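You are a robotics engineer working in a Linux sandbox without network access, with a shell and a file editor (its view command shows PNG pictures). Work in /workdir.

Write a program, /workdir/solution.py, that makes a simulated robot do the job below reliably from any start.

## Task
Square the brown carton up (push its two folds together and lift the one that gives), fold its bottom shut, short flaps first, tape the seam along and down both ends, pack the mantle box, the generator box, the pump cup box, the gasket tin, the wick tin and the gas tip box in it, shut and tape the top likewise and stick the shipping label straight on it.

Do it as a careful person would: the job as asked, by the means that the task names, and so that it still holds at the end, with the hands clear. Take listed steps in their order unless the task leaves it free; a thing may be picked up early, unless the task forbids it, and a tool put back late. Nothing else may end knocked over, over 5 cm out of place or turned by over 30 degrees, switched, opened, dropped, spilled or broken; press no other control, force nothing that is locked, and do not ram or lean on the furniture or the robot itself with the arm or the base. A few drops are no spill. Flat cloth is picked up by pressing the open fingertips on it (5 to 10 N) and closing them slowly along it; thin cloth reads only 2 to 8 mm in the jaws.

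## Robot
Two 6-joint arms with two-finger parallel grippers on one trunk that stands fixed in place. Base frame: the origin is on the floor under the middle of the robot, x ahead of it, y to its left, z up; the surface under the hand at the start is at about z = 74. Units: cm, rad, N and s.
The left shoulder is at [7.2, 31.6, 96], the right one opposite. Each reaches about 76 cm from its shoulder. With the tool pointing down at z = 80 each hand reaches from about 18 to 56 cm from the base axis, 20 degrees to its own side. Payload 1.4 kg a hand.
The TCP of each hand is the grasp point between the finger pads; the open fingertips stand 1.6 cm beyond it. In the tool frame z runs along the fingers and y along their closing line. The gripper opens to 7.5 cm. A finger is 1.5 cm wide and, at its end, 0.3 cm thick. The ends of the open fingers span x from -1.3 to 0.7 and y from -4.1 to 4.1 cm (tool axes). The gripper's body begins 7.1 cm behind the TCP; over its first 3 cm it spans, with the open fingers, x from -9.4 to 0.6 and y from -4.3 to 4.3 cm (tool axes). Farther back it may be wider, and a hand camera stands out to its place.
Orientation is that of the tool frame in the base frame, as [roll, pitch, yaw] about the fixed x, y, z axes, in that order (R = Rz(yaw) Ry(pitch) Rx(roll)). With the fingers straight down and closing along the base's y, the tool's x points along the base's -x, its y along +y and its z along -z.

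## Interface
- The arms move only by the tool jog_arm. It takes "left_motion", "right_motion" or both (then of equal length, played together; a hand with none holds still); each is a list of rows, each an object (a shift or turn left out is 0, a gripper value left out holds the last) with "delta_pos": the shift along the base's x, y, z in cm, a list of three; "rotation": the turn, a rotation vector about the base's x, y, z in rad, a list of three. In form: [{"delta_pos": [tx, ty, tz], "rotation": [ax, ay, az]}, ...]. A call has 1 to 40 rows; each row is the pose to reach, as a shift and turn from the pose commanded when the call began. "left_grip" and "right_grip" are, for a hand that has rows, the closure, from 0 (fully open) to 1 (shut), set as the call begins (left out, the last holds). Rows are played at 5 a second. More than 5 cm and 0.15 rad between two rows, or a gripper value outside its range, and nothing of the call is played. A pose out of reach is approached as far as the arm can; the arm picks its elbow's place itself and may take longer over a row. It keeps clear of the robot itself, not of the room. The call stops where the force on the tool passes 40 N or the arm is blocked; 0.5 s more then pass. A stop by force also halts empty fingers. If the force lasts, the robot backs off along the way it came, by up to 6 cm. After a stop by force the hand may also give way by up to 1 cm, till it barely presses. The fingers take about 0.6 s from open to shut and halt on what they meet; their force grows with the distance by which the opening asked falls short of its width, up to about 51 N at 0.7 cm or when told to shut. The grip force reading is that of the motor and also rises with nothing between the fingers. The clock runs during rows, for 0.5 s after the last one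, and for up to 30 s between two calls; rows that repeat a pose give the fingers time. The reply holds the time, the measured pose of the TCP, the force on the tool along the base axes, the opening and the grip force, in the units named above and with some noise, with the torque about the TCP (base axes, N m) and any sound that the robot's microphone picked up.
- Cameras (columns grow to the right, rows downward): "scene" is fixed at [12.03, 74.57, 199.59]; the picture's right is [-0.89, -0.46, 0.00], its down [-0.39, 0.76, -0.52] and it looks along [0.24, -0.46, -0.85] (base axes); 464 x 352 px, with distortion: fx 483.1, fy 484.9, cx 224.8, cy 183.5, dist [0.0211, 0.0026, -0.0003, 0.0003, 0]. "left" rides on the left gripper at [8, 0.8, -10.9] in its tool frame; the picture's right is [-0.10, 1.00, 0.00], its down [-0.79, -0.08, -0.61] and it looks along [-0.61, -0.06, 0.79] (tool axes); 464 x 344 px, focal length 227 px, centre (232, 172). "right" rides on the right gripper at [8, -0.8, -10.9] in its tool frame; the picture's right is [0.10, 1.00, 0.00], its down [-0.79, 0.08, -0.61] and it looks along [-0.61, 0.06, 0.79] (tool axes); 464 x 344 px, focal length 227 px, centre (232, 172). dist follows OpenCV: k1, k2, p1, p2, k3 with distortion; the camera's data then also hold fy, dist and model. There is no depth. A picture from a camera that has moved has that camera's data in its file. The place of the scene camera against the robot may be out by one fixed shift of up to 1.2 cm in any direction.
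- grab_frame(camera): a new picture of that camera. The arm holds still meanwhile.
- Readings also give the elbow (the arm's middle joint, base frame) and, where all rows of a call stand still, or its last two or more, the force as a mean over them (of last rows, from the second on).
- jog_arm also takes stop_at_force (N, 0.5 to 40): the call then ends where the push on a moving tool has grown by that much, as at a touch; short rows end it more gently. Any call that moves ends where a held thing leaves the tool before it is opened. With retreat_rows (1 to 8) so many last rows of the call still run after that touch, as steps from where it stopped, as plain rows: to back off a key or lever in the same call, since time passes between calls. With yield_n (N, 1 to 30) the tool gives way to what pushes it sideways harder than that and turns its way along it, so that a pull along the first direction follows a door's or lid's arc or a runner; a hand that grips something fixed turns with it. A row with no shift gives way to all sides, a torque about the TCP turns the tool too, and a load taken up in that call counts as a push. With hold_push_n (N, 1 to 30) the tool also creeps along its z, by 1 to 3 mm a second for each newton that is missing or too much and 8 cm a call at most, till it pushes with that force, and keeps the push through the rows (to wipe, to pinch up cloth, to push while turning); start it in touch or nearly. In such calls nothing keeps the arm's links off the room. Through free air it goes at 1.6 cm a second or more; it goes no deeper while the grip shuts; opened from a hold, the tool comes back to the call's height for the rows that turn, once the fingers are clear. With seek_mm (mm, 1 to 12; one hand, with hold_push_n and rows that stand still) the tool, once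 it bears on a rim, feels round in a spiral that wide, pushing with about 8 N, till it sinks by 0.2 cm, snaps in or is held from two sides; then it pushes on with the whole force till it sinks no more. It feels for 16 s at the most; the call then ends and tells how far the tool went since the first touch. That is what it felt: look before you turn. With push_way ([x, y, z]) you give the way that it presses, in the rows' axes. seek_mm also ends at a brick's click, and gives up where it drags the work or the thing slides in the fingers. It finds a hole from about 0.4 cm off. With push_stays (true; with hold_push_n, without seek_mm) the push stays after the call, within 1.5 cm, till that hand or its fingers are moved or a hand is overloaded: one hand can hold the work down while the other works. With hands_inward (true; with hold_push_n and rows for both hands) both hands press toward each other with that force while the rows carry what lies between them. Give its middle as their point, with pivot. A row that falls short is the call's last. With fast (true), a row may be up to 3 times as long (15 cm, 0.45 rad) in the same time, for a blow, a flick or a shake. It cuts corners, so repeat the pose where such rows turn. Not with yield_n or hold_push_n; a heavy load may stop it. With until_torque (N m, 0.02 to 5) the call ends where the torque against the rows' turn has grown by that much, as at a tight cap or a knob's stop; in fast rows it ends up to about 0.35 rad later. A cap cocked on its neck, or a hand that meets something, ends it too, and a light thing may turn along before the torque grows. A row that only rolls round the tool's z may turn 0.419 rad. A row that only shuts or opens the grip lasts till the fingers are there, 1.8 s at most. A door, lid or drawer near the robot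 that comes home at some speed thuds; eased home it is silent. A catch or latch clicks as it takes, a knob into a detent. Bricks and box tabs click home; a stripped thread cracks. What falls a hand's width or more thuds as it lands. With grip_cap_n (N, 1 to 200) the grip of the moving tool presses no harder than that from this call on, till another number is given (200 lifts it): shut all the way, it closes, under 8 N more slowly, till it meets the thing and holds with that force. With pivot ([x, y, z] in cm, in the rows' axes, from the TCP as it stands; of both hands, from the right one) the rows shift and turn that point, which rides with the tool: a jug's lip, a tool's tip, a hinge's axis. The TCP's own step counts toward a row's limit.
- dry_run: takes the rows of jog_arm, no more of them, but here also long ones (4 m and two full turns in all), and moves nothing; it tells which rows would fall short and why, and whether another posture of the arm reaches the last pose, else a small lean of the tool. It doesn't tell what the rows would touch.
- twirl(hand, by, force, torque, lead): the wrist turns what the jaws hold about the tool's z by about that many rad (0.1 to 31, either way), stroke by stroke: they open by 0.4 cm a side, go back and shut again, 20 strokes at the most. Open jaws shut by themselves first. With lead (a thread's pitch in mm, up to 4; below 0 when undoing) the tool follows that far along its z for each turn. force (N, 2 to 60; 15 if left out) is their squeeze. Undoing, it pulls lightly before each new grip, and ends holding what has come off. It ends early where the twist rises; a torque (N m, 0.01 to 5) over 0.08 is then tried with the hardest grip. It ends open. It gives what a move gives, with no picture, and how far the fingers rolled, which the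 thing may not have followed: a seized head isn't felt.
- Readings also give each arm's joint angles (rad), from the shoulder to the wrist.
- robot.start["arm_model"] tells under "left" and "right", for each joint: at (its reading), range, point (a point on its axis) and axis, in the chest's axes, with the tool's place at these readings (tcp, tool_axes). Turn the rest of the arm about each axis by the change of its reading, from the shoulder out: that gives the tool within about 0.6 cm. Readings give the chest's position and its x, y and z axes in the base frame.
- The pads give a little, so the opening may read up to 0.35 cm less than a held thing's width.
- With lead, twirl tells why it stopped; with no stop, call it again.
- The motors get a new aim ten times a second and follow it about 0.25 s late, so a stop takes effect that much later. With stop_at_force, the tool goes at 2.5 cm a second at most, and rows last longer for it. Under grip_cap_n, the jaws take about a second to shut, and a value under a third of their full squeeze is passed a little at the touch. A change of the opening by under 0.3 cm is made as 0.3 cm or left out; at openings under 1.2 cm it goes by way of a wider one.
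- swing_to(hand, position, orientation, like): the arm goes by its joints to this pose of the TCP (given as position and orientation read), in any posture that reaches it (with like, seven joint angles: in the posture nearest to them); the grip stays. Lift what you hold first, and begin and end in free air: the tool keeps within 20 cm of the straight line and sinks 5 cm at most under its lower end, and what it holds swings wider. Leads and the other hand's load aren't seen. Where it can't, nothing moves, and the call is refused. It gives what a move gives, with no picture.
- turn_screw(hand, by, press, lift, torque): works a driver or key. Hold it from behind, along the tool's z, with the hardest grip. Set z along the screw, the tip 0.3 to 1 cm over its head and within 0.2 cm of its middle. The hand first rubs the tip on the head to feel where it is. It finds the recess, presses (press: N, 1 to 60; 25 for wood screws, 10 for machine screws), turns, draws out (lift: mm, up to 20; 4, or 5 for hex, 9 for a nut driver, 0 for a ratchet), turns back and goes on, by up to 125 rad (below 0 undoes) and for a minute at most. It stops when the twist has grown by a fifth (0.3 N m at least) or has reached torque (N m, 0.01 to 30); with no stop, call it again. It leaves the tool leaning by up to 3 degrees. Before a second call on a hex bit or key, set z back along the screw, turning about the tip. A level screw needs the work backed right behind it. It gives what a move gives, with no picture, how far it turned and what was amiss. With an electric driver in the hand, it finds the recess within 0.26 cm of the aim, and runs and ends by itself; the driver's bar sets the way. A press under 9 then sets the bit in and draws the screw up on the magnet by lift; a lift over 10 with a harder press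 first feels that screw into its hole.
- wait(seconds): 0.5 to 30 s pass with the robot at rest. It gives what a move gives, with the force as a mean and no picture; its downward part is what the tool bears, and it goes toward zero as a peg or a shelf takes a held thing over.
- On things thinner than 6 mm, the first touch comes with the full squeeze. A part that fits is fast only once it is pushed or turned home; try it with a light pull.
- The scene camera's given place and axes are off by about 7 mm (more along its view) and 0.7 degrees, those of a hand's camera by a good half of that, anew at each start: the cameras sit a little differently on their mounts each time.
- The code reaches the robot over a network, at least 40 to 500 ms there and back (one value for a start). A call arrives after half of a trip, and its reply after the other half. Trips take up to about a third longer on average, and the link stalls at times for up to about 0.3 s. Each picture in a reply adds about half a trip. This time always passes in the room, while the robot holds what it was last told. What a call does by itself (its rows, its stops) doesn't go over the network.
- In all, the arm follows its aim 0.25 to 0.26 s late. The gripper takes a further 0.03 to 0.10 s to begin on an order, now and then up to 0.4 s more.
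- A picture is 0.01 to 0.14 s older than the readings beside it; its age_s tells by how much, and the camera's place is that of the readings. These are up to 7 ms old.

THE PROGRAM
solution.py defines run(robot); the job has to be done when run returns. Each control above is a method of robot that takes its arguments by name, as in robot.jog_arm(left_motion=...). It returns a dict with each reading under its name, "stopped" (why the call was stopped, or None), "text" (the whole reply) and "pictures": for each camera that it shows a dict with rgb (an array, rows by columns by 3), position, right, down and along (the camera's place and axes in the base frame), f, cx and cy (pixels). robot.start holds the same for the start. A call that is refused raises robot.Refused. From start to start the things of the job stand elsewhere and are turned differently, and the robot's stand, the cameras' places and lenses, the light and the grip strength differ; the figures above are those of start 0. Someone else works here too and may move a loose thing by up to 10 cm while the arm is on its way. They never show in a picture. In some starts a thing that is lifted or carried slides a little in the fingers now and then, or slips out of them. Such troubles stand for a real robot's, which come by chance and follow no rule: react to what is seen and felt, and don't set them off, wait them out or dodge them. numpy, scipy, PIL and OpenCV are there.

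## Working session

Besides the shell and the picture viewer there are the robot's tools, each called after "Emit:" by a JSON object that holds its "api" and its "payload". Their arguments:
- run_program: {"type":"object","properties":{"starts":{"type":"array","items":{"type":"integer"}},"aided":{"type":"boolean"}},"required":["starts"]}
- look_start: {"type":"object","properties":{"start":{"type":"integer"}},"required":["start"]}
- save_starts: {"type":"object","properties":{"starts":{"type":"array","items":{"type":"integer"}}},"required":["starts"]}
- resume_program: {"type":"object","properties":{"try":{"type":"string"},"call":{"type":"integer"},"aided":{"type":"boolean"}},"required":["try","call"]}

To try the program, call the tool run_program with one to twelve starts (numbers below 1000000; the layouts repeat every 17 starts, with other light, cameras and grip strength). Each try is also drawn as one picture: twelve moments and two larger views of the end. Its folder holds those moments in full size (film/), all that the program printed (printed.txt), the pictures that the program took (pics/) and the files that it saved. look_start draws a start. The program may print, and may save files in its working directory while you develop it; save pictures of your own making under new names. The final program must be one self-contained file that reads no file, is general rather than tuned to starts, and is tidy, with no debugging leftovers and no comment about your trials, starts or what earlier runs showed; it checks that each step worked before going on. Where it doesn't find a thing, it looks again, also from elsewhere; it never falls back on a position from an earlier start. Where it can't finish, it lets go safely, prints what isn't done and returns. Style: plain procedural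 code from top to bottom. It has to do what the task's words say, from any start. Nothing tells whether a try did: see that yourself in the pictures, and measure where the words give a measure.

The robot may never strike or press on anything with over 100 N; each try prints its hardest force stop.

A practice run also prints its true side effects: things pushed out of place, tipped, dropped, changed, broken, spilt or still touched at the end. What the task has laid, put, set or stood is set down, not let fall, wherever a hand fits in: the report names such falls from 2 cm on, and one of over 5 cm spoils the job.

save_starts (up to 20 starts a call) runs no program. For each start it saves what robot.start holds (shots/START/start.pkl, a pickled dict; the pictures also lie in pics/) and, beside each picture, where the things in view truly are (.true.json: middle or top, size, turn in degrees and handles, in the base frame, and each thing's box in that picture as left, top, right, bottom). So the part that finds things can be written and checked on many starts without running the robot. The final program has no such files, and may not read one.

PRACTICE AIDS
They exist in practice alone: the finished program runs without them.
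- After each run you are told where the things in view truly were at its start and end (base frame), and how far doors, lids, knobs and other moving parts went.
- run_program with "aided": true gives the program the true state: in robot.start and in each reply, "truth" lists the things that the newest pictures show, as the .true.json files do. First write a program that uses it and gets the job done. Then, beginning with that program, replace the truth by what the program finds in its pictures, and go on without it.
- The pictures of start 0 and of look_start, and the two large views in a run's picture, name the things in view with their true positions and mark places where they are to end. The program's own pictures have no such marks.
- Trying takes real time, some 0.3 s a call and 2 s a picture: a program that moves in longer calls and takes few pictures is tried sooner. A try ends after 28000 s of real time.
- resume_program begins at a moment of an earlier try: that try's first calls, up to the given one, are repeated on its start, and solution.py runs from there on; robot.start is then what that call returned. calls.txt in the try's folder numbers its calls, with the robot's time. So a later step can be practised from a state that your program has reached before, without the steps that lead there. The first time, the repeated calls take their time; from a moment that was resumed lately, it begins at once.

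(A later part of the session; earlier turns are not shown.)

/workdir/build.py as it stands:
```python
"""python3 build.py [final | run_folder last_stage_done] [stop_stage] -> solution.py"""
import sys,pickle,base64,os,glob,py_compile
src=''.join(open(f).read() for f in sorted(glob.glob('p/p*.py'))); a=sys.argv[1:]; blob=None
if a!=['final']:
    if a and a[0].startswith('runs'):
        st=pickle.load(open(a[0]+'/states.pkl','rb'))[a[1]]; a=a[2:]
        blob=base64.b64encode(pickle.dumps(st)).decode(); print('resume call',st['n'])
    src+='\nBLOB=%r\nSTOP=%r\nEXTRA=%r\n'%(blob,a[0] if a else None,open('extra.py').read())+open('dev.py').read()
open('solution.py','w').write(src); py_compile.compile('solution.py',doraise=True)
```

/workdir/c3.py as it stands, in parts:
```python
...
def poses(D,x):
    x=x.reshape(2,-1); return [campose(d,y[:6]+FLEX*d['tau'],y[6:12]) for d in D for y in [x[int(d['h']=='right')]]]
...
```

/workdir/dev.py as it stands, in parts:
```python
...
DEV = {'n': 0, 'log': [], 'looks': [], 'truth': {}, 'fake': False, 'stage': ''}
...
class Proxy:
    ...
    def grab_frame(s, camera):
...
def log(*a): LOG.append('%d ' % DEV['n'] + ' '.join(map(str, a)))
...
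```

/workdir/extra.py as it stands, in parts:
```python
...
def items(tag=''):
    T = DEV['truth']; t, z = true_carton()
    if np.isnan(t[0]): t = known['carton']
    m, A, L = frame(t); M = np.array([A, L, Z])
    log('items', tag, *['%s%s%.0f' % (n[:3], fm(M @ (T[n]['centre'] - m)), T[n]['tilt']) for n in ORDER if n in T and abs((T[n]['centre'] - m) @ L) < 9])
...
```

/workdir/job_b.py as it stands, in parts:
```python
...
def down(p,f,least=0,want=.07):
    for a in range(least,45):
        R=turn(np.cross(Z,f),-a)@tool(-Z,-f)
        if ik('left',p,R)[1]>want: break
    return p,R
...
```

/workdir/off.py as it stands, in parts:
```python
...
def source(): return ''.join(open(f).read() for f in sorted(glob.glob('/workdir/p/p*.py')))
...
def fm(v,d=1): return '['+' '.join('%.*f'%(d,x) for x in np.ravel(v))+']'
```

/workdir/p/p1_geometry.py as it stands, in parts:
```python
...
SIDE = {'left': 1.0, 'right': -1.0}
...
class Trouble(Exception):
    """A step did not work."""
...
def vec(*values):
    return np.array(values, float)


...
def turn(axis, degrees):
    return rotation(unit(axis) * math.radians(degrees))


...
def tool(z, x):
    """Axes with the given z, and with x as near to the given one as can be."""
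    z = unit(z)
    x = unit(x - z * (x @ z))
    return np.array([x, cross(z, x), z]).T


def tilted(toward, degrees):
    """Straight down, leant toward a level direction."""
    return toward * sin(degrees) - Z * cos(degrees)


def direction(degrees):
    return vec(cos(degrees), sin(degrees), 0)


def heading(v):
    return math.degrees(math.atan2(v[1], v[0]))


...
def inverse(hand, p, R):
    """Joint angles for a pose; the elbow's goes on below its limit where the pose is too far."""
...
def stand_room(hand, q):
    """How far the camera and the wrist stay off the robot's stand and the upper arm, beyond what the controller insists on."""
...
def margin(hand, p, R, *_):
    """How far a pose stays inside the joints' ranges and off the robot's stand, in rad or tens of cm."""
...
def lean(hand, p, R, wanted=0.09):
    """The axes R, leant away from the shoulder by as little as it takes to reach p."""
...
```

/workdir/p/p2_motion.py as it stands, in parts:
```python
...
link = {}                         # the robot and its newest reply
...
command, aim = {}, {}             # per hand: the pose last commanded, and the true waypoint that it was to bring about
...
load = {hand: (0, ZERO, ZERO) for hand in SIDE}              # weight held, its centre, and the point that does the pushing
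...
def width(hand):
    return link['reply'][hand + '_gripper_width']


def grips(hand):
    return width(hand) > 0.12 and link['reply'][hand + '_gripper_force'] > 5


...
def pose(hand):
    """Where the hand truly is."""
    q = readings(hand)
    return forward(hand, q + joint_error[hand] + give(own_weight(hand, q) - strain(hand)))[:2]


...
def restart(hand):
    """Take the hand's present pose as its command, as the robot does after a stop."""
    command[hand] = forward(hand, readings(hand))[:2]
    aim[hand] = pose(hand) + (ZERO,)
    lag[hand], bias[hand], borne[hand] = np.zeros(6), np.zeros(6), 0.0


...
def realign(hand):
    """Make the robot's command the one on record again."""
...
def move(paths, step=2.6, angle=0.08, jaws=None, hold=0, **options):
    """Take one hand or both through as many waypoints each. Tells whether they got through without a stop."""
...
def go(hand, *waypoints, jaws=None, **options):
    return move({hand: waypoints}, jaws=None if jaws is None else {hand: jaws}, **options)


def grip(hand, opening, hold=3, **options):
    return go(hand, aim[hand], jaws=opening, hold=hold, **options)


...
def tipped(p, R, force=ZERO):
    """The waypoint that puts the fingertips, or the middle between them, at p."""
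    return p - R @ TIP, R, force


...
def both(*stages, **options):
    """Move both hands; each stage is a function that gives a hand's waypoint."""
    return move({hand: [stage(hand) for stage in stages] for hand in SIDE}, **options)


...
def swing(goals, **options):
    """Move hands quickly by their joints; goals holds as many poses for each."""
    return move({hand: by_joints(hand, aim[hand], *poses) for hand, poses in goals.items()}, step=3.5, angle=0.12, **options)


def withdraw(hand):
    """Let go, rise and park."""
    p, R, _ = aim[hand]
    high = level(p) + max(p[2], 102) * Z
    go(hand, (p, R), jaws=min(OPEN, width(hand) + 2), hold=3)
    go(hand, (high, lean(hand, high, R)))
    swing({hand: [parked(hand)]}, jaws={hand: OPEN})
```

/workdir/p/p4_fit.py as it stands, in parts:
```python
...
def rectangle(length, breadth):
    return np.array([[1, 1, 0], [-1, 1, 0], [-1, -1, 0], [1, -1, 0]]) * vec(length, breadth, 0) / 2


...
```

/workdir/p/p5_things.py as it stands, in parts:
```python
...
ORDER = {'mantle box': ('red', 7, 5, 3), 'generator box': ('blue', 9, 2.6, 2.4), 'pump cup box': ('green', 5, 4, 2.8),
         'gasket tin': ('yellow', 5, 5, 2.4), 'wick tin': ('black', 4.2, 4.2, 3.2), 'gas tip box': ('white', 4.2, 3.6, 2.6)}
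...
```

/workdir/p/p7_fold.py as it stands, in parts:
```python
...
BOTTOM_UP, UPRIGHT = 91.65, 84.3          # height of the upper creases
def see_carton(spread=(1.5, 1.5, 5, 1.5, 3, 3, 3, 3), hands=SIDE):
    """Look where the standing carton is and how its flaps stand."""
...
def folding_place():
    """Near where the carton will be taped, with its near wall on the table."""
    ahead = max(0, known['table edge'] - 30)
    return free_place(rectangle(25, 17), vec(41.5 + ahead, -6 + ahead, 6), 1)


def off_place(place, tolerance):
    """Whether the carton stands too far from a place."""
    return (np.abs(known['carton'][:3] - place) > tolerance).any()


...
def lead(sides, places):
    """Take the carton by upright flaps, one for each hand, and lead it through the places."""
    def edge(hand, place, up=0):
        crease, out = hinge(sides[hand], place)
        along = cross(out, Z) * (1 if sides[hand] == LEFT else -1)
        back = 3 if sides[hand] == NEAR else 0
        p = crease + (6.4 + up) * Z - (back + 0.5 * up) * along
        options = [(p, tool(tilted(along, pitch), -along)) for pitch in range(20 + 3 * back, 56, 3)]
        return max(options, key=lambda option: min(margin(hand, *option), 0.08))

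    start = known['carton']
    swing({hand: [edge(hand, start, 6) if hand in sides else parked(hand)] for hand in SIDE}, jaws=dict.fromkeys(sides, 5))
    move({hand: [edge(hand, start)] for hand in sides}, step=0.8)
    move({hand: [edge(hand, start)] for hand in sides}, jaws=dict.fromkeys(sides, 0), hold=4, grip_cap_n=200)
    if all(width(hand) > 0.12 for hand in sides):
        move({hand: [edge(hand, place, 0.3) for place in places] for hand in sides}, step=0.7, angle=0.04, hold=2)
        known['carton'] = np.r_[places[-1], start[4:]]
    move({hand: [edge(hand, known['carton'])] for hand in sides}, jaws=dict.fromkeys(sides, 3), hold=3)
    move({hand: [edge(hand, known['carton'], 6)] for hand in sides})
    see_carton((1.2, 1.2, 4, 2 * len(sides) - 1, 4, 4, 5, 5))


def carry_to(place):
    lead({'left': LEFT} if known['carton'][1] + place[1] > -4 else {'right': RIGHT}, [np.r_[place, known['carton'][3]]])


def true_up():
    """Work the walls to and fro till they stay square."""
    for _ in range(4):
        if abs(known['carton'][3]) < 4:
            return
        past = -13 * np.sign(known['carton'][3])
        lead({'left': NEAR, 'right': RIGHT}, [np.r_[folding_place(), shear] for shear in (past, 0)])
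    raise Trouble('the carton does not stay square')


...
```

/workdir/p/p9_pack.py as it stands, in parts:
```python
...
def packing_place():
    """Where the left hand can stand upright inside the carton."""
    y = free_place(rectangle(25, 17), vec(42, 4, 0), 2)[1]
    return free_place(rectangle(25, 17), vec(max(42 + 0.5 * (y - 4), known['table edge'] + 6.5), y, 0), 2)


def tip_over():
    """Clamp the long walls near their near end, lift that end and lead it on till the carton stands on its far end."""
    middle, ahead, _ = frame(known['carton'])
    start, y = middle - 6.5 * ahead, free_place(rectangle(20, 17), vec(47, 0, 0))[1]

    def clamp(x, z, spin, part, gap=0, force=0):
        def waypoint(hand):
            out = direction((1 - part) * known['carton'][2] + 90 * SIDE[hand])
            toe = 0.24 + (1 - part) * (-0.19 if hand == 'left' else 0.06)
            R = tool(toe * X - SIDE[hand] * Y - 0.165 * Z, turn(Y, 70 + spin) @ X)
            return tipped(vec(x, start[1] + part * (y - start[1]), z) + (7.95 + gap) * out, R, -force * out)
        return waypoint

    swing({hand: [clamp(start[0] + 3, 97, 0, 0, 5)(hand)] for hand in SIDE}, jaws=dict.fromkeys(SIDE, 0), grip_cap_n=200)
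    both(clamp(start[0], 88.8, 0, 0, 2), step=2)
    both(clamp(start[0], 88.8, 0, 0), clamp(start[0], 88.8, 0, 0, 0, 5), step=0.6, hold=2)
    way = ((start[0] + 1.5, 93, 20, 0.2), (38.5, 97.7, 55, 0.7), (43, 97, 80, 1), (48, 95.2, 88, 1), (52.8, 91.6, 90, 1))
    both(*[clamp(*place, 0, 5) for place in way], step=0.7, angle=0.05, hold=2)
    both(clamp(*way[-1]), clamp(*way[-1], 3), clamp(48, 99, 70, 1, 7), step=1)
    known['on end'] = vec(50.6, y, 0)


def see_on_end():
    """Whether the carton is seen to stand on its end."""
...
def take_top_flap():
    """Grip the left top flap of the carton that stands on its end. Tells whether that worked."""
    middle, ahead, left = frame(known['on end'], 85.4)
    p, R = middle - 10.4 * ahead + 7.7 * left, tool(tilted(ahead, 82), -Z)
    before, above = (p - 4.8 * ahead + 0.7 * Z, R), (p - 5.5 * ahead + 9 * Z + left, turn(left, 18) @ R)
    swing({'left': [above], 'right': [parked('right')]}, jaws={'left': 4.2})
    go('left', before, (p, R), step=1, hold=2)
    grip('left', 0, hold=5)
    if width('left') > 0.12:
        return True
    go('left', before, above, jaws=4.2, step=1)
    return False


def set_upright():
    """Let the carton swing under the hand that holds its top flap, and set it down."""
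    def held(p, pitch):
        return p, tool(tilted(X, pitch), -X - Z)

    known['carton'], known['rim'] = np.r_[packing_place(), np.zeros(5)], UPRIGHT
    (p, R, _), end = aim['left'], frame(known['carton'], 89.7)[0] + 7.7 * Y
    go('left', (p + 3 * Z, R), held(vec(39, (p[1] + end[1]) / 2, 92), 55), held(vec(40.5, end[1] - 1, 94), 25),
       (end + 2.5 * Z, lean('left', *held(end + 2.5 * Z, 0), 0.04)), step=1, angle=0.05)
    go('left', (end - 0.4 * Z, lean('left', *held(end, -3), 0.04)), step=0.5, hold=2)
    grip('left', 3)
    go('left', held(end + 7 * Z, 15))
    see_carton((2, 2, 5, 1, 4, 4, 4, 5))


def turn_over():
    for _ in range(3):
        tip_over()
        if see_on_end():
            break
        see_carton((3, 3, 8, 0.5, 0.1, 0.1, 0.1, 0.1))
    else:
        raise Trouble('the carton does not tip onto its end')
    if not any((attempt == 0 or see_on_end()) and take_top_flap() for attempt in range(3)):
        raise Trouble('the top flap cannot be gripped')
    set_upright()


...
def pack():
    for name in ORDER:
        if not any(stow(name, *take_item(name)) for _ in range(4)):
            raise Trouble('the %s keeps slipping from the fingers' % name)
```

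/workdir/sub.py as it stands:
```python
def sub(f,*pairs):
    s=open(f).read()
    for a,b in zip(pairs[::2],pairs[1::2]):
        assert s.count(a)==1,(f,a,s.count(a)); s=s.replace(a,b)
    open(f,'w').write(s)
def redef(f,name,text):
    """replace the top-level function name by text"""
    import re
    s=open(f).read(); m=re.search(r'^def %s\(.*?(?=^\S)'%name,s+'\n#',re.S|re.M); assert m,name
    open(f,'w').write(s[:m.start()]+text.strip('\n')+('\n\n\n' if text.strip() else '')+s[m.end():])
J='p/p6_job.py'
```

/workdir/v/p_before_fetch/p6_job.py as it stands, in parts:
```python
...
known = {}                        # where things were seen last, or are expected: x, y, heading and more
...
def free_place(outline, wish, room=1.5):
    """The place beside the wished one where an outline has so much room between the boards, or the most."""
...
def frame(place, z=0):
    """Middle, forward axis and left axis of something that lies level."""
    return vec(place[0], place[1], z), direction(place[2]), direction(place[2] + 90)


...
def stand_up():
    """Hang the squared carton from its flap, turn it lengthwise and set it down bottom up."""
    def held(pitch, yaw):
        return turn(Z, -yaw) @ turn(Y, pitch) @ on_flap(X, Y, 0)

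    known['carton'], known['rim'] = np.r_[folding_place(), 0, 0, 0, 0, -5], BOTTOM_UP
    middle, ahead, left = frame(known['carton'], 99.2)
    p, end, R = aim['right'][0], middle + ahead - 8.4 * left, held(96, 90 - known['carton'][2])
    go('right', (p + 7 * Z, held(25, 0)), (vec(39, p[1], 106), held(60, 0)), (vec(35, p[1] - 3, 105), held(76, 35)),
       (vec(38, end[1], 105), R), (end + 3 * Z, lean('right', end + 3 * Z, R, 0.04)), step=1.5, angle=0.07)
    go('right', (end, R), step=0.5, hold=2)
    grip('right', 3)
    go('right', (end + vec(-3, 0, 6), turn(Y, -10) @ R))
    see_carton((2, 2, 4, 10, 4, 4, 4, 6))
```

```bash
cd /workdir && cat > an40.py <<'E'
import pickle,glob,numpy as np,sys
N=0
for run in sorted(glob.glob('runs/1[1-9][0-9]_start*')):
    try: D=pickle.load(open(run+'/dev.pkl','rb'))
    except Exception: continue
    if not D['looks'] or D['looks'][0]['stage']!='survey': continue
    N+=1; last={}; out=[]
    for l in D['looks']:
        for name,o in l['truth'].items():
            if 'carton' in name and name!='brown carton': continue
            c=np.array(o['centre'])
            if name in last:
                c0,n0=last[name]; d=np.linalg.norm(c-c0)
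                if d>2 and abs(c[2]-c0[2])<0.3:
                    near=min([np.linalg.norm(np.array(r[2][h+'_position'])-c0) for r in D['log'] if n0<=r[0]<=l['n'] for h in ('left','right')] or [99])
                    if near>(22 if name=='brown carton' else 9 if 'gun' in name else 7): out.append('%s %d-%d %s d%.1f near%.0f'%(name[:9],n0,l['n'],l['stage'],d,near))
            last[name]=c,l['n']
    if out: print(run[5:],' | '.join(out))
print(N)
E
python3 an40.py | cut -c1-250
```

```text
117_start12 red tape  47-85 true_up d3.9 near20
117_start9 mantle bo 70-72 square_up d2.5 near15 | pump cup  70-72 square_up d3.3 near17
118_start27 pump cup  100-102 square_up d6.6 near13
125_start12 gasket ti 287-297 pack d2.0 near7
127_start0 mantle bo 287-295 fold_flaps2 d11.7 near16 | generator 287-295 fold_flaps2 d11.7 near16 | pump cup  287-295 fold_flaps2 d11.1 near17 | gasket ti 287-295 fold_flaps2 d11.4 near15 | wick tin 287-295 fold_flaps2 d11.1 near17 | gas tip b 287-2
127_start2 mantle bo 297-305 fold_flaps2 d10.0 near15 | generator 297-305 fold_flaps2 d10.2 near15 | pump cup  297-305 fold_flaps2 d9.4 near16 | gasket ti 297-305 fold_flaps2 d9.8 near13 | wick tin 297-305 fold_flaps2 d9.5 near15 | gas tip b 297-305 
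127_start3 mantle bo 289-297 fold_flaps2 d10.2 near15 | generator 289-297 fold_flaps2 d10.2 near15 | pump cup  289-297 fold_flaps2 d9.6 near16 | gasket ti 289-297 fold_flaps2 d10.1 near13 | gas tip b 289-297 fold_flaps2 d9.9 near13
127_start5 mantle bo 289-297 fold_flaps2 d8.2 near15 | generator 289-297 fold_flaps2 d8.1 near15 | pump cup  289-297 fold_flaps2 d7.7 near16 | gasket ti 289-297 fold_flaps2 d8.0 near13 | wick tin 289-297 fold_flaps2 d7.3 near16 | gas tip b 289-297 fo
127_start8 mantle bo 289-297 fold_flaps2 d12.0 near15 | generator 289-297 fold_flaps2 d11.9 near15 | pump cup  289-297 fold_flaps2 d11.5 near16 | gasket ti 289-297 fold_flaps2 d11.7 near13 | wick tin 289-297 fold_flaps2 d11.5 near16 | gas tip b 289-2
127_start9 brown car 180-190 put_gun d2.7 near23
132_start3 mantle bo 300-308 fold_flaps2 d10.4 near15 | gasket ti 300-308 fold_flaps2 d11.0 near16 | wick tin 300-308 fold_flaps2 d9.5 near16 | gas tip b 300-308 fold_flaps2 d9.9 near12 | gasket ti 387-395 fold_flaps2 d2.7 near19 | wick tin 387-395 f
132_start6 mantle bo 292-300 fold_flaps2 d11.2 near16 | generator 292-300 fold_flaps2 d11.1 near15 | pump cup  292-300 fold_flaps2 d10.6 near17 | gasket ti 292-300 fold_flaps2 d11.0 near13 | wick tin 292-300 fold_flaps2 d10.7 near17 | gas tip b 292-3
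132_start8 mantle bo 290-298 fold_flaps2 d12.3 near16 | generator 290-298 fold_flaps2 d12.4 near15 | pump cup  290-298 fold_flaps2 d12.1 near16 | gasket ti 290-298 fold_flaps2 d12.3 near12 | wick tin 290-298 fold_flaps2 d12.1 near16 | gas tip b 290-2
136_start1 mantle bo 293-301 fold_flaps2 d6.4 near15 | generator 293-301 fold_flaps2 d6.6 near16 | pump cup  293-301 fold_flaps2 d6.5 near13 | gasket ti 293-301 fold_flaps2 d5.9 near15 | wick tin 293-301 fold_flaps2 d6.3 near12 | gas tip b 293-301 fo
136_start10 mantle bo 290-298 fold_flaps2 d2.3 near17 | generator 290-298 fold_flaps2 d2.3 near15 | pump cup  290-298 fold_flaps2 d2.4 near13 | gasket ti 290-298 fold_flaps2 d2.2 near18 | wick tin 290-298 fold_flaps2 d2.3 near15 | gas tip b 290-298 f
136_start11 mantle bo 292-300 fold_flaps2 d11.6 near16 | generator 292-300 fold_flaps2 d11.4 near15 | pump cup  292-300 fold_flaps2 d11.4 near13 | gasket ti 292-300 fold_flaps2 d11.3 near16 | wick tin 292-300 fold_flaps2 d11.5 near12 | gas tip b 292-
136_start3 mantle bo 229-238 pack d10.5 near18 | mantle bo 238-246 pack d3.5 near21 | mantle bo 246-255 pack d6.9 near22
136_start7 mantle bo 343-351 fold_flaps2 d11.2 near15 | generator 343-351 fold_flaps2 d11.2 near15 | pump cup  343-351 fold_flaps2 d11.2 near13 | gasket ti 343-351 fold_flaps2 d11.2 near16 | wick tin 343-351 fold_flaps2 d11.2 near12 | gas tip b 343-3
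136_start9 mantle bo 292-300 fold_flaps2 d10.5 near16 | generator 292-300 fold_flaps2 d10.4 near15 | pump cup  292-300 fold_flaps2 d10.2 near13 | gasket ti 292-300 fold_flaps2 d9.7 near17 | wick tin 292-300 fold_flaps2 d10.2 near13 | gas tip b 292-30
140_start11 mantle bo 308-316 fold_flaps2 d11.9 near16 | generator 308-316 fold_flaps2 d11.9 near15 | pump cup  308-316 fold_flaps2 d11.8 near13 | gasket ti 308-316 fold_flaps2 d11.9 near17 | wick tin 308-316 fold_flaps2 d11.9 near13 | gas tip b 308-
140_start12 mantle bo 298-306 fold_flaps2 d10.0 near16 | generator 298-306 fold_flaps2 d10.0 near15 | pump cup  298-306 fold_flaps2 d10.0 near13 | gasket ti 298-306 fold_flaps2 d9.6 near17 | wick tin 298-306 fold_flaps2 d9.8 near13 | gas tip b 298-30
140_start13 mantle bo 363-371 fold_flaps2 d12.3 near16 | generator 363-371 fold_flaps2 d12.3 near16 | pump cup  363-371 fold_flaps2 d12.2 near13 | gasket ti 363-371 fold_flaps2 d12.1 near17 | wick tin 363-371 fold_flaps2 d12.3 near13 | gas tip b 363-
140_start14 mantle bo 295-303 fold_flaps2 d11.4 near16 | generator 295-303 fold_flaps2 d11.5 near15 | pump cup  295-303 fold_flaps2 d11.4 near13 | gasket ti 295-303 fold_flaps2 d11.2 near17 | wick tin 295-303 fold_flaps2 d11.4 near13 | gas tip b 295-
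140_start15 mantle bo 308-316 fold_flaps2 d9.4 near15 | generator 308-316 fold_flaps2 d9.5 near15 | pump cup  308-316 fold_flaps2 d9.4 near12 | gasket ti 308-316 fold_flaps2 d9.2 near16 | wick tin 308-316 fold_flaps2 d9.4 near12 | gas tip b 308-316 f
140_start16 pump cup  47-69 stand_up d4.2 near8 | mantle bo 373-381 fold_flaps2 d11.7 near16 | generator 373-381 fold_flaps2 d11.7 near15 | pump cup  373-381 fold_flaps2 d11.6 near13 | gasket ti 373-381 fold_flaps2 d11.4 near17 | wick tin 373-381 fol
142_start17 red tape  158-171 tape_seam d8.8 near12
142_start19 red tape  158-171 tape_seam d21.2 near11
142_start22 red tape  158-171 tape_seam d3.8 near12
142_start23 red tape  158-171 tape_seam d2.3 near11
143_start30 mantle bo 296-304 fold_flaps2 d11.7 near16 | generator 296-304 fold_flaps2 d11.7 near15 | pump cup  296-304 fold_flaps2 d11.6 near13 | gasket ti 296-304 fold_flaps2 d11.3 near16 | wick tin 296-304 fold_flaps2 d11.5 near12 | gas tip b 296-
143_start33 mantle bo 296-304 fold_flaps2 d12.7 near16 | generator 296-304 fold_flaps2 d12.6 near15 | pump cup  296-304 fold_flaps2 d12.4 near13 | wick tin 296-304 fold_flaps2 d12.4 near13 | gas tip b 296-304 fold_flaps2 d11.8 near17
143_start37 mantle bo 306-314 fold_flaps2 d11.6 near15 | generator 306-314 fold_flaps2 d11.5 near14 | pump cup  306-314 fold_flaps2 d11.3 near12 | gasket ti 306-314 fold_flaps2 d11.1 near16 | wick tin 306-314 fold_flaps2 d11.5 near12 | gas tip b 306-
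143_start38 mantle bo 304-312 fold_flaps2 d11.4 near15 | generator 304-312 fold_flaps2 d11.3 near15 | pump cup  304-312 fold_flaps2 d11.2 near12 | gasket ti 304-312 fold_flaps2 d10.9 near16 | wick tin 304-312 fold_flaps2 d11.3 near13 | gas tip b 304-
143_start39 mantle bo 318-326 fold_flaps2 d9.7 near16 | generator 318-326 fold_flaps2 d9.7 near15 | pump cup  318-326 fold_flaps2 d9.6 near13 | gasket ti 318-326 fold_flaps2 d9.3 near16 | wick tin 318-326 fold_flaps2 d9.6 near12 | gas tip b 318-326 f
143_start40 mantle bo 296-304 fold_flaps2 d12.6 near16 | generator 296-304 fold_flaps2 d12.6 near16 | pump cup  296-304 fold_flaps2 d12.4 near13 | gasket ti 296-304 fold_flaps2 d12.2 near17 | wick tin 296-304 fold_flaps2 d12.5 near13 | gas tip b 296-
143_start41 mantle bo 328-336 fold_flaps2 d11.3 near16 | generator 328-336 fold_flaps2 d11.2 near15 | pump cup  328-336 fold_flaps2 d11.1 near13 | gasket ti 328-336 fold_flaps2 d10.9 near16 | wick tin 328-336 fold_flaps2 d11.2 near12 | gas tip b 328-
143_start42 mantle bo 378-386 fold_flaps2 d11.5 near15 | generator 378-386 fold_flaps2 d11.6 near15 | pump cup  378-386 fold_flaps2 d11.5 near13 | gasket ti 378-386 fold_flaps2 d11.5 near16 | wick tin 378-386 fold_flaps2 d11.6 near12 | gas tip b 378-
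149_start43 mantle bo 295-303 fold_flaps2 d10.9 near16 | generator 295-303 fold_flaps2 d10.8 near15 | pump cup  295-303 fold_flaps2 d10.7 near13 | gasket ti 295-303 fold_flaps2 d10.4 near17 | wick tin 295-303 fold_flaps2 d10.8 near13 | gas tip b 295-
149_start45 mantle bo 306-314 fold_flaps2 d10.7 near16 | generator 306-314 fold_flaps2 d10.7 near15 | pump cup  306-314 fold_flaps2 d10.8 near13 | gasket ti 306-314 fold_flaps2 d10.7 near16 | wick tin 306-314 fold_flaps2 d10.7 near12 | gas tip b 306-
149_start46 mantle bo 297-305 fold_flaps2 d9.6 near16 | generator 297-305 fold_flaps2 d9.6 near15 | pump cup  297-305 fold_flaps2 d9.4 near13 | gasket ti 297-305 fold_flaps2 d9.0 near16 | wick tin 297-305 fold_flaps2 d9.5 near13 | gas tip b 297-305 f
149_start48 mantle bo 297-305 fold_flaps2 d13.4 near16 | pump cup  297-305 fold_flaps2 d13.2 near13 | wick tin 297-305 fold_flaps2 d13.4 near12 | gas tip b 297-305 fold_flaps2 d13.2 near17
149_start49 mantle bo 307-315 fold_flaps2 d9.9 near15 | generator 307-315 fold_flaps2 d9.9 near15 | pump cup  307-315 fold_flaps2 d9.8 near12 | gasket ti 307-315 fold_flaps2 d9.6 near16 | wick tin 307-315 fold_flaps2 d9.8 near12 | gas tip b 307-315 f
149_start51 mantle bo 296-304 fold_flaps2 d11.2 near16 | generator 296-304 fold_flaps2 d11.2 near16 | pump cup  296-304 fold_flaps2 d11.0 near14 | gasket ti 296-304 fold_flaps2 d10.9 near17 | wick tin 296-304 fold_flaps2 d11.0 near13 | gas tip b 296-
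149_start52 mantle bo 297-305 fold_flaps2 d6.3 near15 | generator 297-305 fold_flaps2 d6.5 near17 | pump cup  297-305 fold_flaps2 d6.4 near14 | gasket ti 297-305 fold_flaps2 d6.0 near15 | wick tin 297-305 fold_flaps2 d6.3 near12 | gas tip b 297-305 f
106
```

```bash
cd /workdir && cat > t.py <<'E'
from sub import *
sub('p/p6_job.py','''    go('right', (p + 7 * Z, held(25, 0)), (vec(39, p[1], 106), held(60, 0)), (vec(35, p[1] - 3, 105), held(76, 35)),
       (vec(38, end[1], 105), R), (end + 3 * Z, lean('right', end + 3 * Z, R, 0.04)), step=1.5, angle=0.07)
    go('right', (end, R), step=0.5, hold=2)
    grip('right', 3)
    go('right', (end + vec(-3, 0, 6), turn(Y, -10) @ R))
    see_carton((2, 2, 4, 10, 4, 4, 4, 6))
''','''    if go('right', (p + 7 * Z, held(25, 0)), (vec(39, p[1], 106), held(60, 0)), (vec(35, p[1] - 3, 105), held(76, 35)),
          (vec(38, end[1], 105), R), (end + 3 * Z, lean('right', end + 3 * Z, R, 0.04)), step=1.5, angle=0.07):
        go('right', (end, R), step=0.5, hold=2)
        grip('right', 3)
        go('right', (end + vec(-3, 0, 6), turn(Y, -10) @ R))
    else:                          # it has slipped, and with luck stands under the hand
        p, R = pose('right')
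        angle = heading(-R[:, 0])
        known['carton'][:3] = *(p - direction(angle) + 8.4 * direction(angle + 90))[:2], angle
        withdraw('right')
    see_carton((2, 2, 4, 10, 4, 4, 4, 6))
''')
sub('p/p7_fold.py','''    if all(width(hand) > 0.12 for hand in sides):
        move({hand: [edge(hand, place, 0.3) for place in places] for hand in sides}, step=0.7, angle=0.04, hold=2)
        known['carton'] = np.r_[places[-1], start[4:]]
''','''    if all(grips(hand) for hand in sides):
        move({hand: [edge(hand, place, 0.3) for place in places] for hand in sides}, step=0.7, angle=0.04, hold=2)
        way = np.linspace(places[-1], start[:4], 21)
        reached = min(way, key=lambda place: sum(np.linalg.norm(edge(hand, place, 0.3)[0] - aim[hand][0]) for hand in sides))
        known['carton'] = np.r_[reached, start[4:]]
''','''        past = -13 * np.sign(known['carton'][3])
''','''        if off_place(folding_place(), (6, 6, 18)):
            carry_to(folding_place())
        past = -13 * np.sign(known['carton'][3])
''')
F='p/p9_pack.py'
redef(F,'set_upright','''
def set_upright():
    """Let the carton swing under the hand that holds its top flap, and set it down. Tells whether it has left its end."""
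    def held(p, pitch):
        return p, tool(tilted(X, pitch), -X - Z)

    known['carton'], known['rim'] = np.r_[packing_place(), np.zeros(5)], UPRIGHT
    (p, R, _), end = aim['left'], frame(known['carton'], 89.7)[0] + 7.7 * Y
    if go('left', (p + 3 * Z, R), held(vec(39, (p[1] + end[1]) / 2, 92), 55), held(vec(40.5, end[1] - 1, 94), 25),
          (end + 2.5 * Z, lean('left', *held(end + 2.5 * Z, 0), 0.04)), step=1, angle=0.05):
        go('left', (end - 0.4 * Z, lean('left', *held(end, -3), 0.04)), step=0.5, hold=2)
        grip('left', 3)
        go('left', held(end + 7 * Z, 15))
    else:                          # it has slipped, and fallen either onto its bottom or back onto its end
        p, R, _ = aim['left']
        known['on end'][:2] = known['carton'][:2] = (p + 5.5 * R[:, 2] - 7.7 * Y)[:2]
        known['on end'][0] += 4
        go('left', (p - 3 * R[:, 2] + 2 * Z, R), jaws=3)
        withdraw('left')
        if see_on_end():
            return False
    see_carton((2, 2, 5, 1, 4, 4, 4, 5))
    return True
''')
sub(F,'''    if not any((attempt == 0 or see_on_end()) and take_top_flap() for attempt in range(3)):
        raise Trouble('the top flap cannot be gripped')
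    set_upright()
''','''    if not any((attempt == 0 or see_on_end()) and take_top_flap() and set_upright() for attempt in range(4)):
        raise Trouble('the carton cannot be set upright')
''','''    for name in ORDER:
        if not any(stow''','''    for name in ORDER:
        if off_place(packing_place(), (3.5, 4, 12)):
            carry_to(packing_place())
        if not any(stow''')
E
python3 t.py; python3 - <<'E'
import pickle,glob,numpy as np,re
from off import *
G={}; exec(source(),G)
for run in sorted(glob.glob('runs/14[39]_start*')):
    st=pickle.load(open(run+'/states.pkl','rb'))
    if 'pack' not in st: continue
    G['known'].update(st['pack']['known']); pp=G['packing_place']()
    d=np.array([v['known']['carton'][:3]-pp for k,v in st.items() if v['stage']=='turn_over'])
    print(run[5:],st['turn_over']['n'],fm(pp),fm(d.min(0)),fm(d.max(0)),'| stand',fm(st['stand_up']['known']['carton'][:3]-G['folding_place']()), re.findall(r'on end.*?\] (\S+)',open(run+'/log.txt').read()))
E
```

```text
143_start30 216 [42.0 4.0 0.0] [0.8 0.7 0.4] [0.9 3.8 4.4] | stand [3.4 -0.6 1.5] ['0.22']
143_start33 216 [42.0 4.0 0.0] [0.7 1.1 -1.4] [1.1 3.9 1.5] | stand [3.1 -0.3 1.0] ['0.20']
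143_start37 216 [42.0 4.0 0.0] [1.1 0.5 0.2] [1.4 2.0 2.6] | stand [2.2 -0.2 -1.4] ['0.24']
143_start38 214 [42.0 4.0 0.0] [1.0 0.4 0.2] [1.2 2.0 2.5] | stand [1.4 -0.4 0.6] ['0.30']
143_start39 216 [40.8 1.5 0.0] [1.2 0.7 0.2] [1.3 3.2 3.0] | stand [2.0 -0.3 0.4] ['0.22']
143_start40 216 [42.0 4.0 0.0] [0.5 0.7 -0.0] [0.7 3.3 2.5] | stand [1.5 -0.4 1.0] ['0.22']
143_start41 248 [42.0 4.0 0.0] [1.1 0.4 0.2] [1.4 1.8 3.2] | stand [3.5 -0.4 -5.3] ['0.25']
143_start42 291 [42.0 4.0 0.0] [1.0 0.6 1.7] [1.2 2.4 7.8] | stand [1.7 -0.3 1.0] ['0.23']
149_start43 215 [41.5 3.0 0.0] [0.9 0.7 0.6] [1.0 2.9 1.7] | stand [2.5 -0.5 0.5] ['0.22']
149_start45 216 [42.0 4.0 0.0] [1.0 0.2 0.8] [1.3 1.2 6.6] | stand [3.3 -0.4 0.3] ['0.24']
149_start46 217 [42.0 4.0 0.0] [0.5 0.5 -0.0] [0.7 2.5 1.6] | stand [3.2 -0.8 0.8] ['0.24']
149_start48 217 [42.0 4.0 0.0] [0.5 1.2 0.9] [0.7 4.7 5.7] | stand [2.7 -0.2 0.9] ['0.23']
149_start49 217 [42.0 4.0 0.0] [0.8 0.6 0.7] [1.0 2.6 5.0] | stand [2.7 -0.5 1.1] ['0.24']
149_start51 216 [42.0 4.0 0.0] [1.0 0.4 0.8] [1.5 1.6 5.1] | stand [2.5 -0.6 0.8] ['0.23']
149_start52 207 [42.0 4.0 0.0] [0.8 0.1 0.5] [1.1 1.1 4.2] | stand [3.9 0.2 1.7] ['0.23']
```

```bash
cd /workdir && sed -i 's/(3.5, 4, 12)/(4, 6.5, 15)/' p/p9_pack.py && cp v/extra_base.py extra.py && cat >> extra.py <<'E'

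import sys as _sys
CUTS = {'set_upright': [0.25, 0.45, 0.7]}
_play = play
def play(poses, jaws, options):
    f = _sys._getframe(3).f_code.co_name
    if CUTS.get(f) and len(poses) > 20:
        k = int(CUTS[f].pop(0) * len(poses)); hand = list(poses[0])[0]
        _play(poses[:k], jaws, options); _play(poses[k - 1:k] * 2, {hand: 1.5}, {}); _play(poses[k - 1:k] * 3, {hand: 0}, {})
        for h in SIDE: realign(h); restart(h)
        link['robot'].grab_frame(camera='scene'); o = DEV['truth'].get('brown carton'); log('cut', k, len(poses), fm(pose(hand)[0]), o and (o['centre'], o['yaw'], o['tilt']))
        return False
    return _play(poses, jaws, options)
E
python3 build.py runs/149_start45 tape_seam turn_over
```

```text
resume call 197
```

Emit:
{"api": "resume_program", "payload": {"try": "runs/149_start45", "call": 197, "aided": true}}

```text
start 45: the program ran to its end; ended at 549 s after 30 calls; force stops 0; side effects: none; picture: runs/150_start45/film.png
truly, at the start (base frame, cm): brown carton middle [39.3, 12.0, 74.2], turned -90.0 degrees; mantle box middle [55.1, 34.8, 76.7], turned -161.0 degrees; brown carton inside top [34.9, 12.0, 81.8], turned -90.0 degrees; generator box middle [46.9, 54.6, 76.4], turned -161.0 degrees; pump cup box middle [45.3, 31.0, 76.6], turned -157.0 degrees; gasket tin middle [51.8, 44.7, 76.4], turned -161.0 degrees; wick tin middle [41.5, 40.8, 76.8], turned -157.0 degrees; gas tip box middle [36.6, 50.7, 76.5], turned -156.0 degrees; shipping label middle [47.4, -41.4, 82.7], turned -89.0 degrees; brown carton back bottom flap middle [30.3, -3.0, 75.1], turned to 0.0 degrees (shut 90.0, open 0.0); brown carton front bottom flap middle [30.4, 12.0, 74.2], turned to 0.0 degrees (shut 90.0, open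 0.0); brown carton back wall middle [39.2, -3.0, 75.1], turned to 178.0 degrees (shut 90.0, open 0.0); brown carton left bottom flap middle [30.9, 15.5, 74.8], turned to 0.0 degrees (shut 90.0, open 0.0); brown carton left wall middle [39.4, 15.5, 74.8], turned to 2.0 degrees (shut 90.0, open 0.0); brown carton back top flap middle [48.1, -3.1, 75.1], turned to 0.0 degrees (shut 90.0, open 0.0); brown carton front top flap middle [48.2, 11.9, 74.2], turned to 0.0 degrees (shut 90.0, open 0.0)
truly, at the end (base frame, cm): brown carton middle [45.9, 9.5, 85.4], turned -92.0 degrees; mantle box middle [55.1, 34.8, 76.7], turned -161.0 degrees; generator box middle [46.9, 54.6, 76.4], turned -161.0 degrees; pump cup box middle [45.3, 31.0, 76.6], turned -157.0 degrees; gasket tin middle [51.8, 44.7, 76.4], turned -161.0 degrees; wick tin middle [41.5, 40.8, 76.8], turned -157.0 degrees; gas tip box middle [36.6, 50.7, 76.5], turned -156.0 degrees; shipping label middle [47.4, -41.4, 82.7], turned -89.0 degrees; brown carton front top flap middle [37.1, 9.7, 85.4], turned to 0.4 degrees (shut 90.0, open 0.0); brown carton right top flap middle [37.2, 2.0, 96.6], turned to -1.2 degrees (shut 90.0, open 0.0); brown carton right wall middle [45.7, 1.7, 96.5], turned to 89.7 degrees (shut 90.0, open 0.0); brown carton back top flap middle [36.6, -5.5, 85.3], turned to 1.0 degrees (shut 90.0, open 0.0); brown carton right bottom flap middle [50.4, 1.6, 92.7], turned to 89.9 degrees (shut 90.0, open 0.0); brown carton left top flap middle [37.2, 2.1, 74.2], turned to 1.1 degrees (shut 90.0, open 0.0); brown carton back wall middle [45.5, -5.9, 85.3], turned to 90.3 degrees (shut 90.0, open 0.0); brown carton back bottom flap middle [50.6, -2.2, 85.4], turned to 90.0 degrees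 (shut 90.0, open 0.0)
truly, parts that move: brown carton back bottom flap turns from 90 (shut) to 0 (open) degrees: 0 at the start, -12.1 to 90.3 on the way, 90 at the end; brown carton front bottom flap turns from 90 (shut) to 0 (open) degrees: 0 at the start, -1.2 to 90.3 on the way, 90.2 at the end; brown carton back wall turns from 90 (shut) to 0 (open) degrees: 178 at the start, 45 to 178 on the way, 90.3 at the end; brown carton left bottom flap turns from 90 (shut) to 0 (open) degrees: 0 at the start, 0 to 163.1 on the way, 90 at the end; brown carton left wall turns from 90 (shut) to 0 (open) degrees: 2 at the start, 2 to 135 on the way, 89.7 at the end; brown carton back top flap turns from 90 (shut) to 0 (open) degrees: 0 at the start, -1.2 to 5.5 on the way, 1 at the end; brown carton front top flap turns from 90 (shut) to 0 (open) degrees: 0 at the start, -1.3 to 4.2 on the way, 0.4 at the end; brown carton left top flap turns from 90 (shut) to 0 (open) degrees: 0 at the start, -1.3 to 1.1 on the way, 1.1 at the end
FAILED turn_over 227 Trouble('a pose is out of reach') move:361 < go:367 < take_top_flap:1793 < <genexpr>:1833 < turn_over:1833
```

```bash
cd /workdir && cat runs/150_start45/log.txt | cut -c1-200
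```

```text
197 -- turn_over
206 on end [50.3 -0.0 1.4] 0.24 [50.2 7.8 85.4]-89/90
213 ! realign
214 ! realign
215 cut 8 33 [39.2 8.8 89.9] ([47.9, 9.0, 86.1], -8.0, 91)
223 ! realign
223 on end [45.5 1.7 -2.7] 0.21 [45.9 9.5 85.4]-92/90
226 on end [45.5 1.7 -2.0] 0.24 [45.9 9.5 85.4]-92/90
227 FAILED Trouble('a pose is out of reach')
```

```bash
cd /workdir && cat > an41.py <<'E'
from off import *
G={}; exec(source(),G); globals().update({k:v for k,v in G.items() if not k.startswith('__')})
for x in (50,47,45.5,43):
  for pitch in (82,74,68):
    middle, ahead, left = frame((x,1.7,-2), 85.4)
    p, R = middle - 10.4 * ahead + 7.7 * left, tool(tilted(ahead, pitch), -Z)
    before, above = (p - 4.8 * ahead + 0.7 * Z, R), (p - 5.5 * ahead + 9 * Z + left, turn(left, 18) @ R)
    print(x,pitch,[ '%.2f/%.2f'%(margin('left',*w),stand_room('left',inverse('left',*w))/10) for w in (above,before,(p,R))],fm(inverse('left',*before),2))
E
python3 an41.py
```

```text
50 82 ['0.13/0.52', '0.06/0.32', '0.07/0.33'] [0.98 0.47 2.82 -1.48 2.50 0.19]
50 74 ['0.16/0.65', '0.07/0.34', '0.10/0.69'] [0.94 0.25 2.77 -1.01 2.43 0.34]
50 68 ['0.19/0.77', '0.09/0.30', '0.12/0.78'] [0.91 0.15 2.71 -0.72 2.36 0.42]
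47 82 ['0.12/0.35', '0.04/0.12', '0.03/0.26'] [1.09 0.43 2.88 -1.46 2.61 0.24]
47 74 ['0.15/0.51', '0.04/0.04', '0.08/0.52'] [1.05 0.19 2.82 -0.94 2.52 0.41]
47 68 ['0.18/0.65', '-0.00/-0.00', '0.10/0.48'] [1.01 0.08 2.76 -0.64 2.45 0.50]
45.5 82 ['0.12/0.29', '-0.03/-0.03', '0.02/0.25'] [1.15 0.41 2.90 -1.43 2.67 0.28]
45.5 74 ['0.15/0.47', '-0.11/-0.11', '0.07/0.37'] [1.11 0.15 2.84 -0.89 2.57 0.47]
45.5 68 ['0.17/0.61', '-0.15/-0.15', '0.09/0.33'] [1.07 0.05 2.78 -0.59 2.49 0.56]
43 82 ['0.12/0.27', '-0.28/-0.28', '0.02/0.20'] [1.26 0.36 2.93 -1.32 2.77 0.37]
43 74 ['0.15/0.46', '-0.36/-0.36', '0.06/0.12'] [1.21 0.09 2.86 -0.74 2.66 0.59]
43 68 ['0.16/0.60', '-0.40/-0.40', '0.08/0.08'] [1.17 -0.01 2.79 -0.45 2.57 0.68]
```

```bash
cd /workdir && cat > t.py <<'E'
from sub import *
F='p/p9_pack.py'
redef(F,'tip_over','''
def clamp(p, angle, spin, gap=0, force=0):
    """Level fingers on both long walls, with p between them. They spin about their length as the carton tips."""
    def waypoint(hand):
        toe = np.interp(spin, (0, 80), (0.05 if hand == 'left' else 0.3, 0.24))
        R, out = tool(toe * X - SIDE[hand] * Y - 0.165 * Z, turn(Y, 70 + spin) @ X), direction(angle + 90 * SIDE[hand])
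        return tipped(p + (7.95 + gap) * out, R, -force * out)
    return waypoint


def bring_on_end(way):
    """Clamp the carton at the first of the places (point, heading, spin), lead it through them and leave it standing on its end."""
    end = vec(52.8, end_place()[1], 91.6)
    both(clamp(*way[0], 2), step=2)
    both(clamp(*way[0]), clamp(*way[0], 0, 5), step=0.6, hold=2)
    both(*[clamp(*place, 0, 5) for place in way[1:] + [(end, 0, 90)]], step=0.7, angle=0.05, hold=2)
    both(clamp(end, 0, 90), clamp(end, 0, 90, 3), clamp(end + vec(-4.8, 0, 7.4), 0, 70, 7), step=1)
    known['on end'] = end_place()


def end_place():
    return vec(50.6, free_place(rectangle(20, 17), vec(47, 0, 0))[1], 0)


def tip_over():
    """Clamp the long walls near their near end, lift that end and lead it on till the carton stands on its far end."""
    middle, ahead, _ = frame(known['carton'], 88.8)
    start, angle = middle - 6.5 * ahead, known['carton'][2]
    swing({hand: [clamp(start + vec(3, 0, 8.2), angle, 0, 5)(hand)] for hand in SIDE}, jaws=dict.fromkeys(SIDE, 0), grip_cap_n=200)
    way = ((start[0], 88.8, 0, 0), (start[0] + 1.5, 93, 20, 0.2), (38.5, 97.7, 55, 0.7), (43, 97, 80, 1), (48, 95.2, 88, 1))
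    bring_on_end([(vec(x, start[1] + part * (end_place()[1] - start[1]), z), (1 - part) * angle, spin) for x, z, spin, part in way])


def shift_on_end():
    middle, ahead, _ = frame(known['on end'], 91.6)
    start = middle + 2.2 * ahead, known['on end'][2], 90
    swing({hand: [clamp(start[0] + vec(-2, 0, 7.4), start[1], 70, 7)(hand)] for hand in SIDE}, jaws=dict.fromkeys(SIDE, 0))
    bring_on_end([start])
''')
sub(F,'''    """Grip the left top flap of the carton that stands on its end. Tells whether that worked."""
''','''    """Grip the left top flap of the carton that stands on its end. Tells whether that worked."""
    if (np.abs(known['on end'] - end_place()) > (2.5, 4, 10)).any():
        shift_on_end()
        return False
''',"set_upright() for attempt in range(4))","set_upright() for attempt in range(7))")
E
python3 t.py; grep -hE '^[0-9]+ on end' runs/14[39]*/log.txt | cut -d' ' -f4-6 | tr '\n' ' '; python3 build.py runs/149_start45 tape_seam turn_over
```

```text
[49.9 0.0 0.8] [50.5 0.2 1.6] [50.6 -0.1 0.6] [50.9 0.1 3.5] [50.3 0.0 1.3] [50.8 0.4 0.8] [50.7 0.3 -0.8] [50.5 0.0 5.2] [50.6 0.3 1.9] [50.3 -0.0 1.0] [50.5 0.1 0.5] [50.6 0.3 1.5] [50.6 0.1 1.7] [50.8 0.1 -1.9] [50.7 -0.0 -0.2] resume call 197
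```

Emit:
{"api": "resume_program", "payload": {"try": "runs/149_start45", "call": 197, "aided": true}}

```text
start 45: the program ran to its end; ended at 604 s after 61 calls; force stops 0; side effects: none; picture: runs/151_start45/film.png
truly, at the start (base frame, cm): brown carton middle [39.3, 12.0, 74.2], turned -90.0 degrees; mantle box middle [55.1, 34.8, 76.7], turned -161.0 degrees; brown carton inside top [34.9, 12.0, 81.8], turned -90.0 degrees; generator box middle [46.9, 54.6, 76.4], turned -161.0 degrees; pump cup box middle [45.3, 31.0, 76.6], turned -157.0 degrees; gasket tin middle [51.8, 44.7, 76.4], turned -161.0 degrees; wick tin middle [41.5, 40.8, 76.8], turned -157.0 degrees; gas tip box middle [36.6, 50.7, 76.5], turned -156.0 degrees; shipping label middle [47.4, -41.4, 82.7], turned -89.0 degrees; brown carton back bottom flap middle [30.3, -3.0, 75.1], turned to 0.0 degrees (shut 90.0, open 0.0); brown carton front bottom flap middle [30.4, 12.0, 74.2], turned to 0.0 degrees (shut 90.0, open 0.0); brown carton back wall middle [39.2, -3.0, 75.1], turned to 178.0 degrees (shut 90.0, open 0.0); brown carton left bottom flap middle [30.9, 15.5, 74.8], turned to 0.0 degrees (shut 90.0, open 0.0); brown carton left wall middle [39.4, 15.5, 74.8], turned to 2.0 degrees (shut 90.0, open 0.0); brown carton back top flap middle [48.1, -3.1, 75.1], turned to 0.0 degrees (shut 90.0, open 0.0); brown carton front top flap middle [48.2, 11.9, 74.2], turned to 0.0 degrees (shut 90.0, open 0.0)
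truly, at the end (base frame, cm): brown carton middle [58.4, 10.0, 79.2], turned -3.0 degrees; mantle box middle [55.1, 34.8, 76.7], turned -161.0 degrees; generator box middle [46.9, 54.6, 76.4], turned -161.0 degrees; pump cup box middle [45.3, 31.0, 76.6], turned -157.0 degrees; gasket tin middle [51.8, 44.7, 76.4], turned -161.0 degrees; wick tin middle [41.5, 40.8, 76.8], turned -157.0 degrees; gas tip box middle [36.6, 50.7, 76.5], turned -156.0 degrees; shipping label middle [47.4, -41.4, 82.7], turned -89.0 degrees; brown carton left top flap middle [47.0, 2.8, 87.7], turned to 1.3 degrees (shut 90.0, open 0.0); brown carton back top flap middle [57.8, -5.3, 88.1], turned to 1.0 degrees (shut 90.0, open 0.0); brown carton front top flap middle [58.4, 9.9, 88.1], turned to 0.4 degrees (shut 90.0, open 0.0); brown carton left wall middle [46.9, 2.8, 79.2], turned to 89.7 degrees (shut 90.0, open 0.0); red tape gun middle [46.9, -26.0, 78.1], turned 1.0 degrees; brown carton back wall middle [57.8, -5.4, 79.2], turned to 90.3 degrees (shut 90.0, open 0.0); brown carton left bottom flap middle [50.8, 2.6, 74.6], turned to 89.9 degrees (shut 90.0, open 0.0); brown carton front bottom flap middle [58.3, 6.2, 74.2], turned to 90.2 degrees (shut 90.0, open 0.0)
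truly, parts that move: brown carton back bottom flap turns from 90 (shut) to 0 (open) degrees: 0 at the start, 0 to 90.2 on the way, 90 at the end; brown carton front bottom flap turns from 90 (shut) to 0 (open) degrees: 0 at the start, 0 to 90.3 on the way, 90.2 at the end; brown carton back wall turns from 90 (shut) to 0 (open) degrees: 178 at the start, 90.3 to 178 on the way, 90.3 at the end; brown carton left bottom flap turns from 90 (shut) to 0 (open) degrees: 0 at the start, 0 to 90 on the way, 89.9 at the end; brown carton left wall turns from 90 (shut) to 0 (open) degrees: 2 at the start, 2 to 89.7 on the way, 89.7 at the end; brown carton back top flap turns from 90 (shut) to 0 (open) degrees: 0 at the start, 0 to 1.3 on the way, 1 at the end; brown carton front top flap turns from 90 (shut) to 0 (open) degrees: 0 at the start, 0 to 0.5 on the way, 0.4 at the end; brown carton right bottom flap turns from 90 (shut) to 0 (open) degrees: 90 at the start, 89.9 to 90 on the way, 89.9 at the end
DONE 258 603.9
```

```bash
cd /workdir && cat runs/151_start45/log.txt | cut -c1-200
```

```text
197 -- turn_over
206 on end [50.3 -0.1 1.0] 0.25 [50.3 7.8 85.4]-89/90
213 ! realign
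214 ! realign
215 cut 8 33 [39.3 8.8 90.0] ([48.3, 9.0, 85.9], -8.0, 91)
223 ! realign
223 on end [45.3 1.3 1.2] 0.22 [45.1 8.8 85.4]-89/90
226 on end [45.1 1.1 1.5] 0.24 [45.1 8.8 85.4]-89/90
234 on end [50.6 0.0 -1.2] 0.24 [50.9 7.8 85.4]-91/90
241 ! realign
242 ! realign
243 cut 14 33 [39.1 10.0 91.8] ([58.4, 10.0, 79.2], -3.0, 90)
254 ! realign
254 on end [47.4 2.3 -1.2] 0.07 [58.4 10.0 79.2]-3/90
258 ! realign
258 carton [58.4 2.2] [-2 -0 2 1 0 -0] 0.29 true [58.0 2.3] [-3 0 nan 1 0 1] z79.2
258 DONE
```

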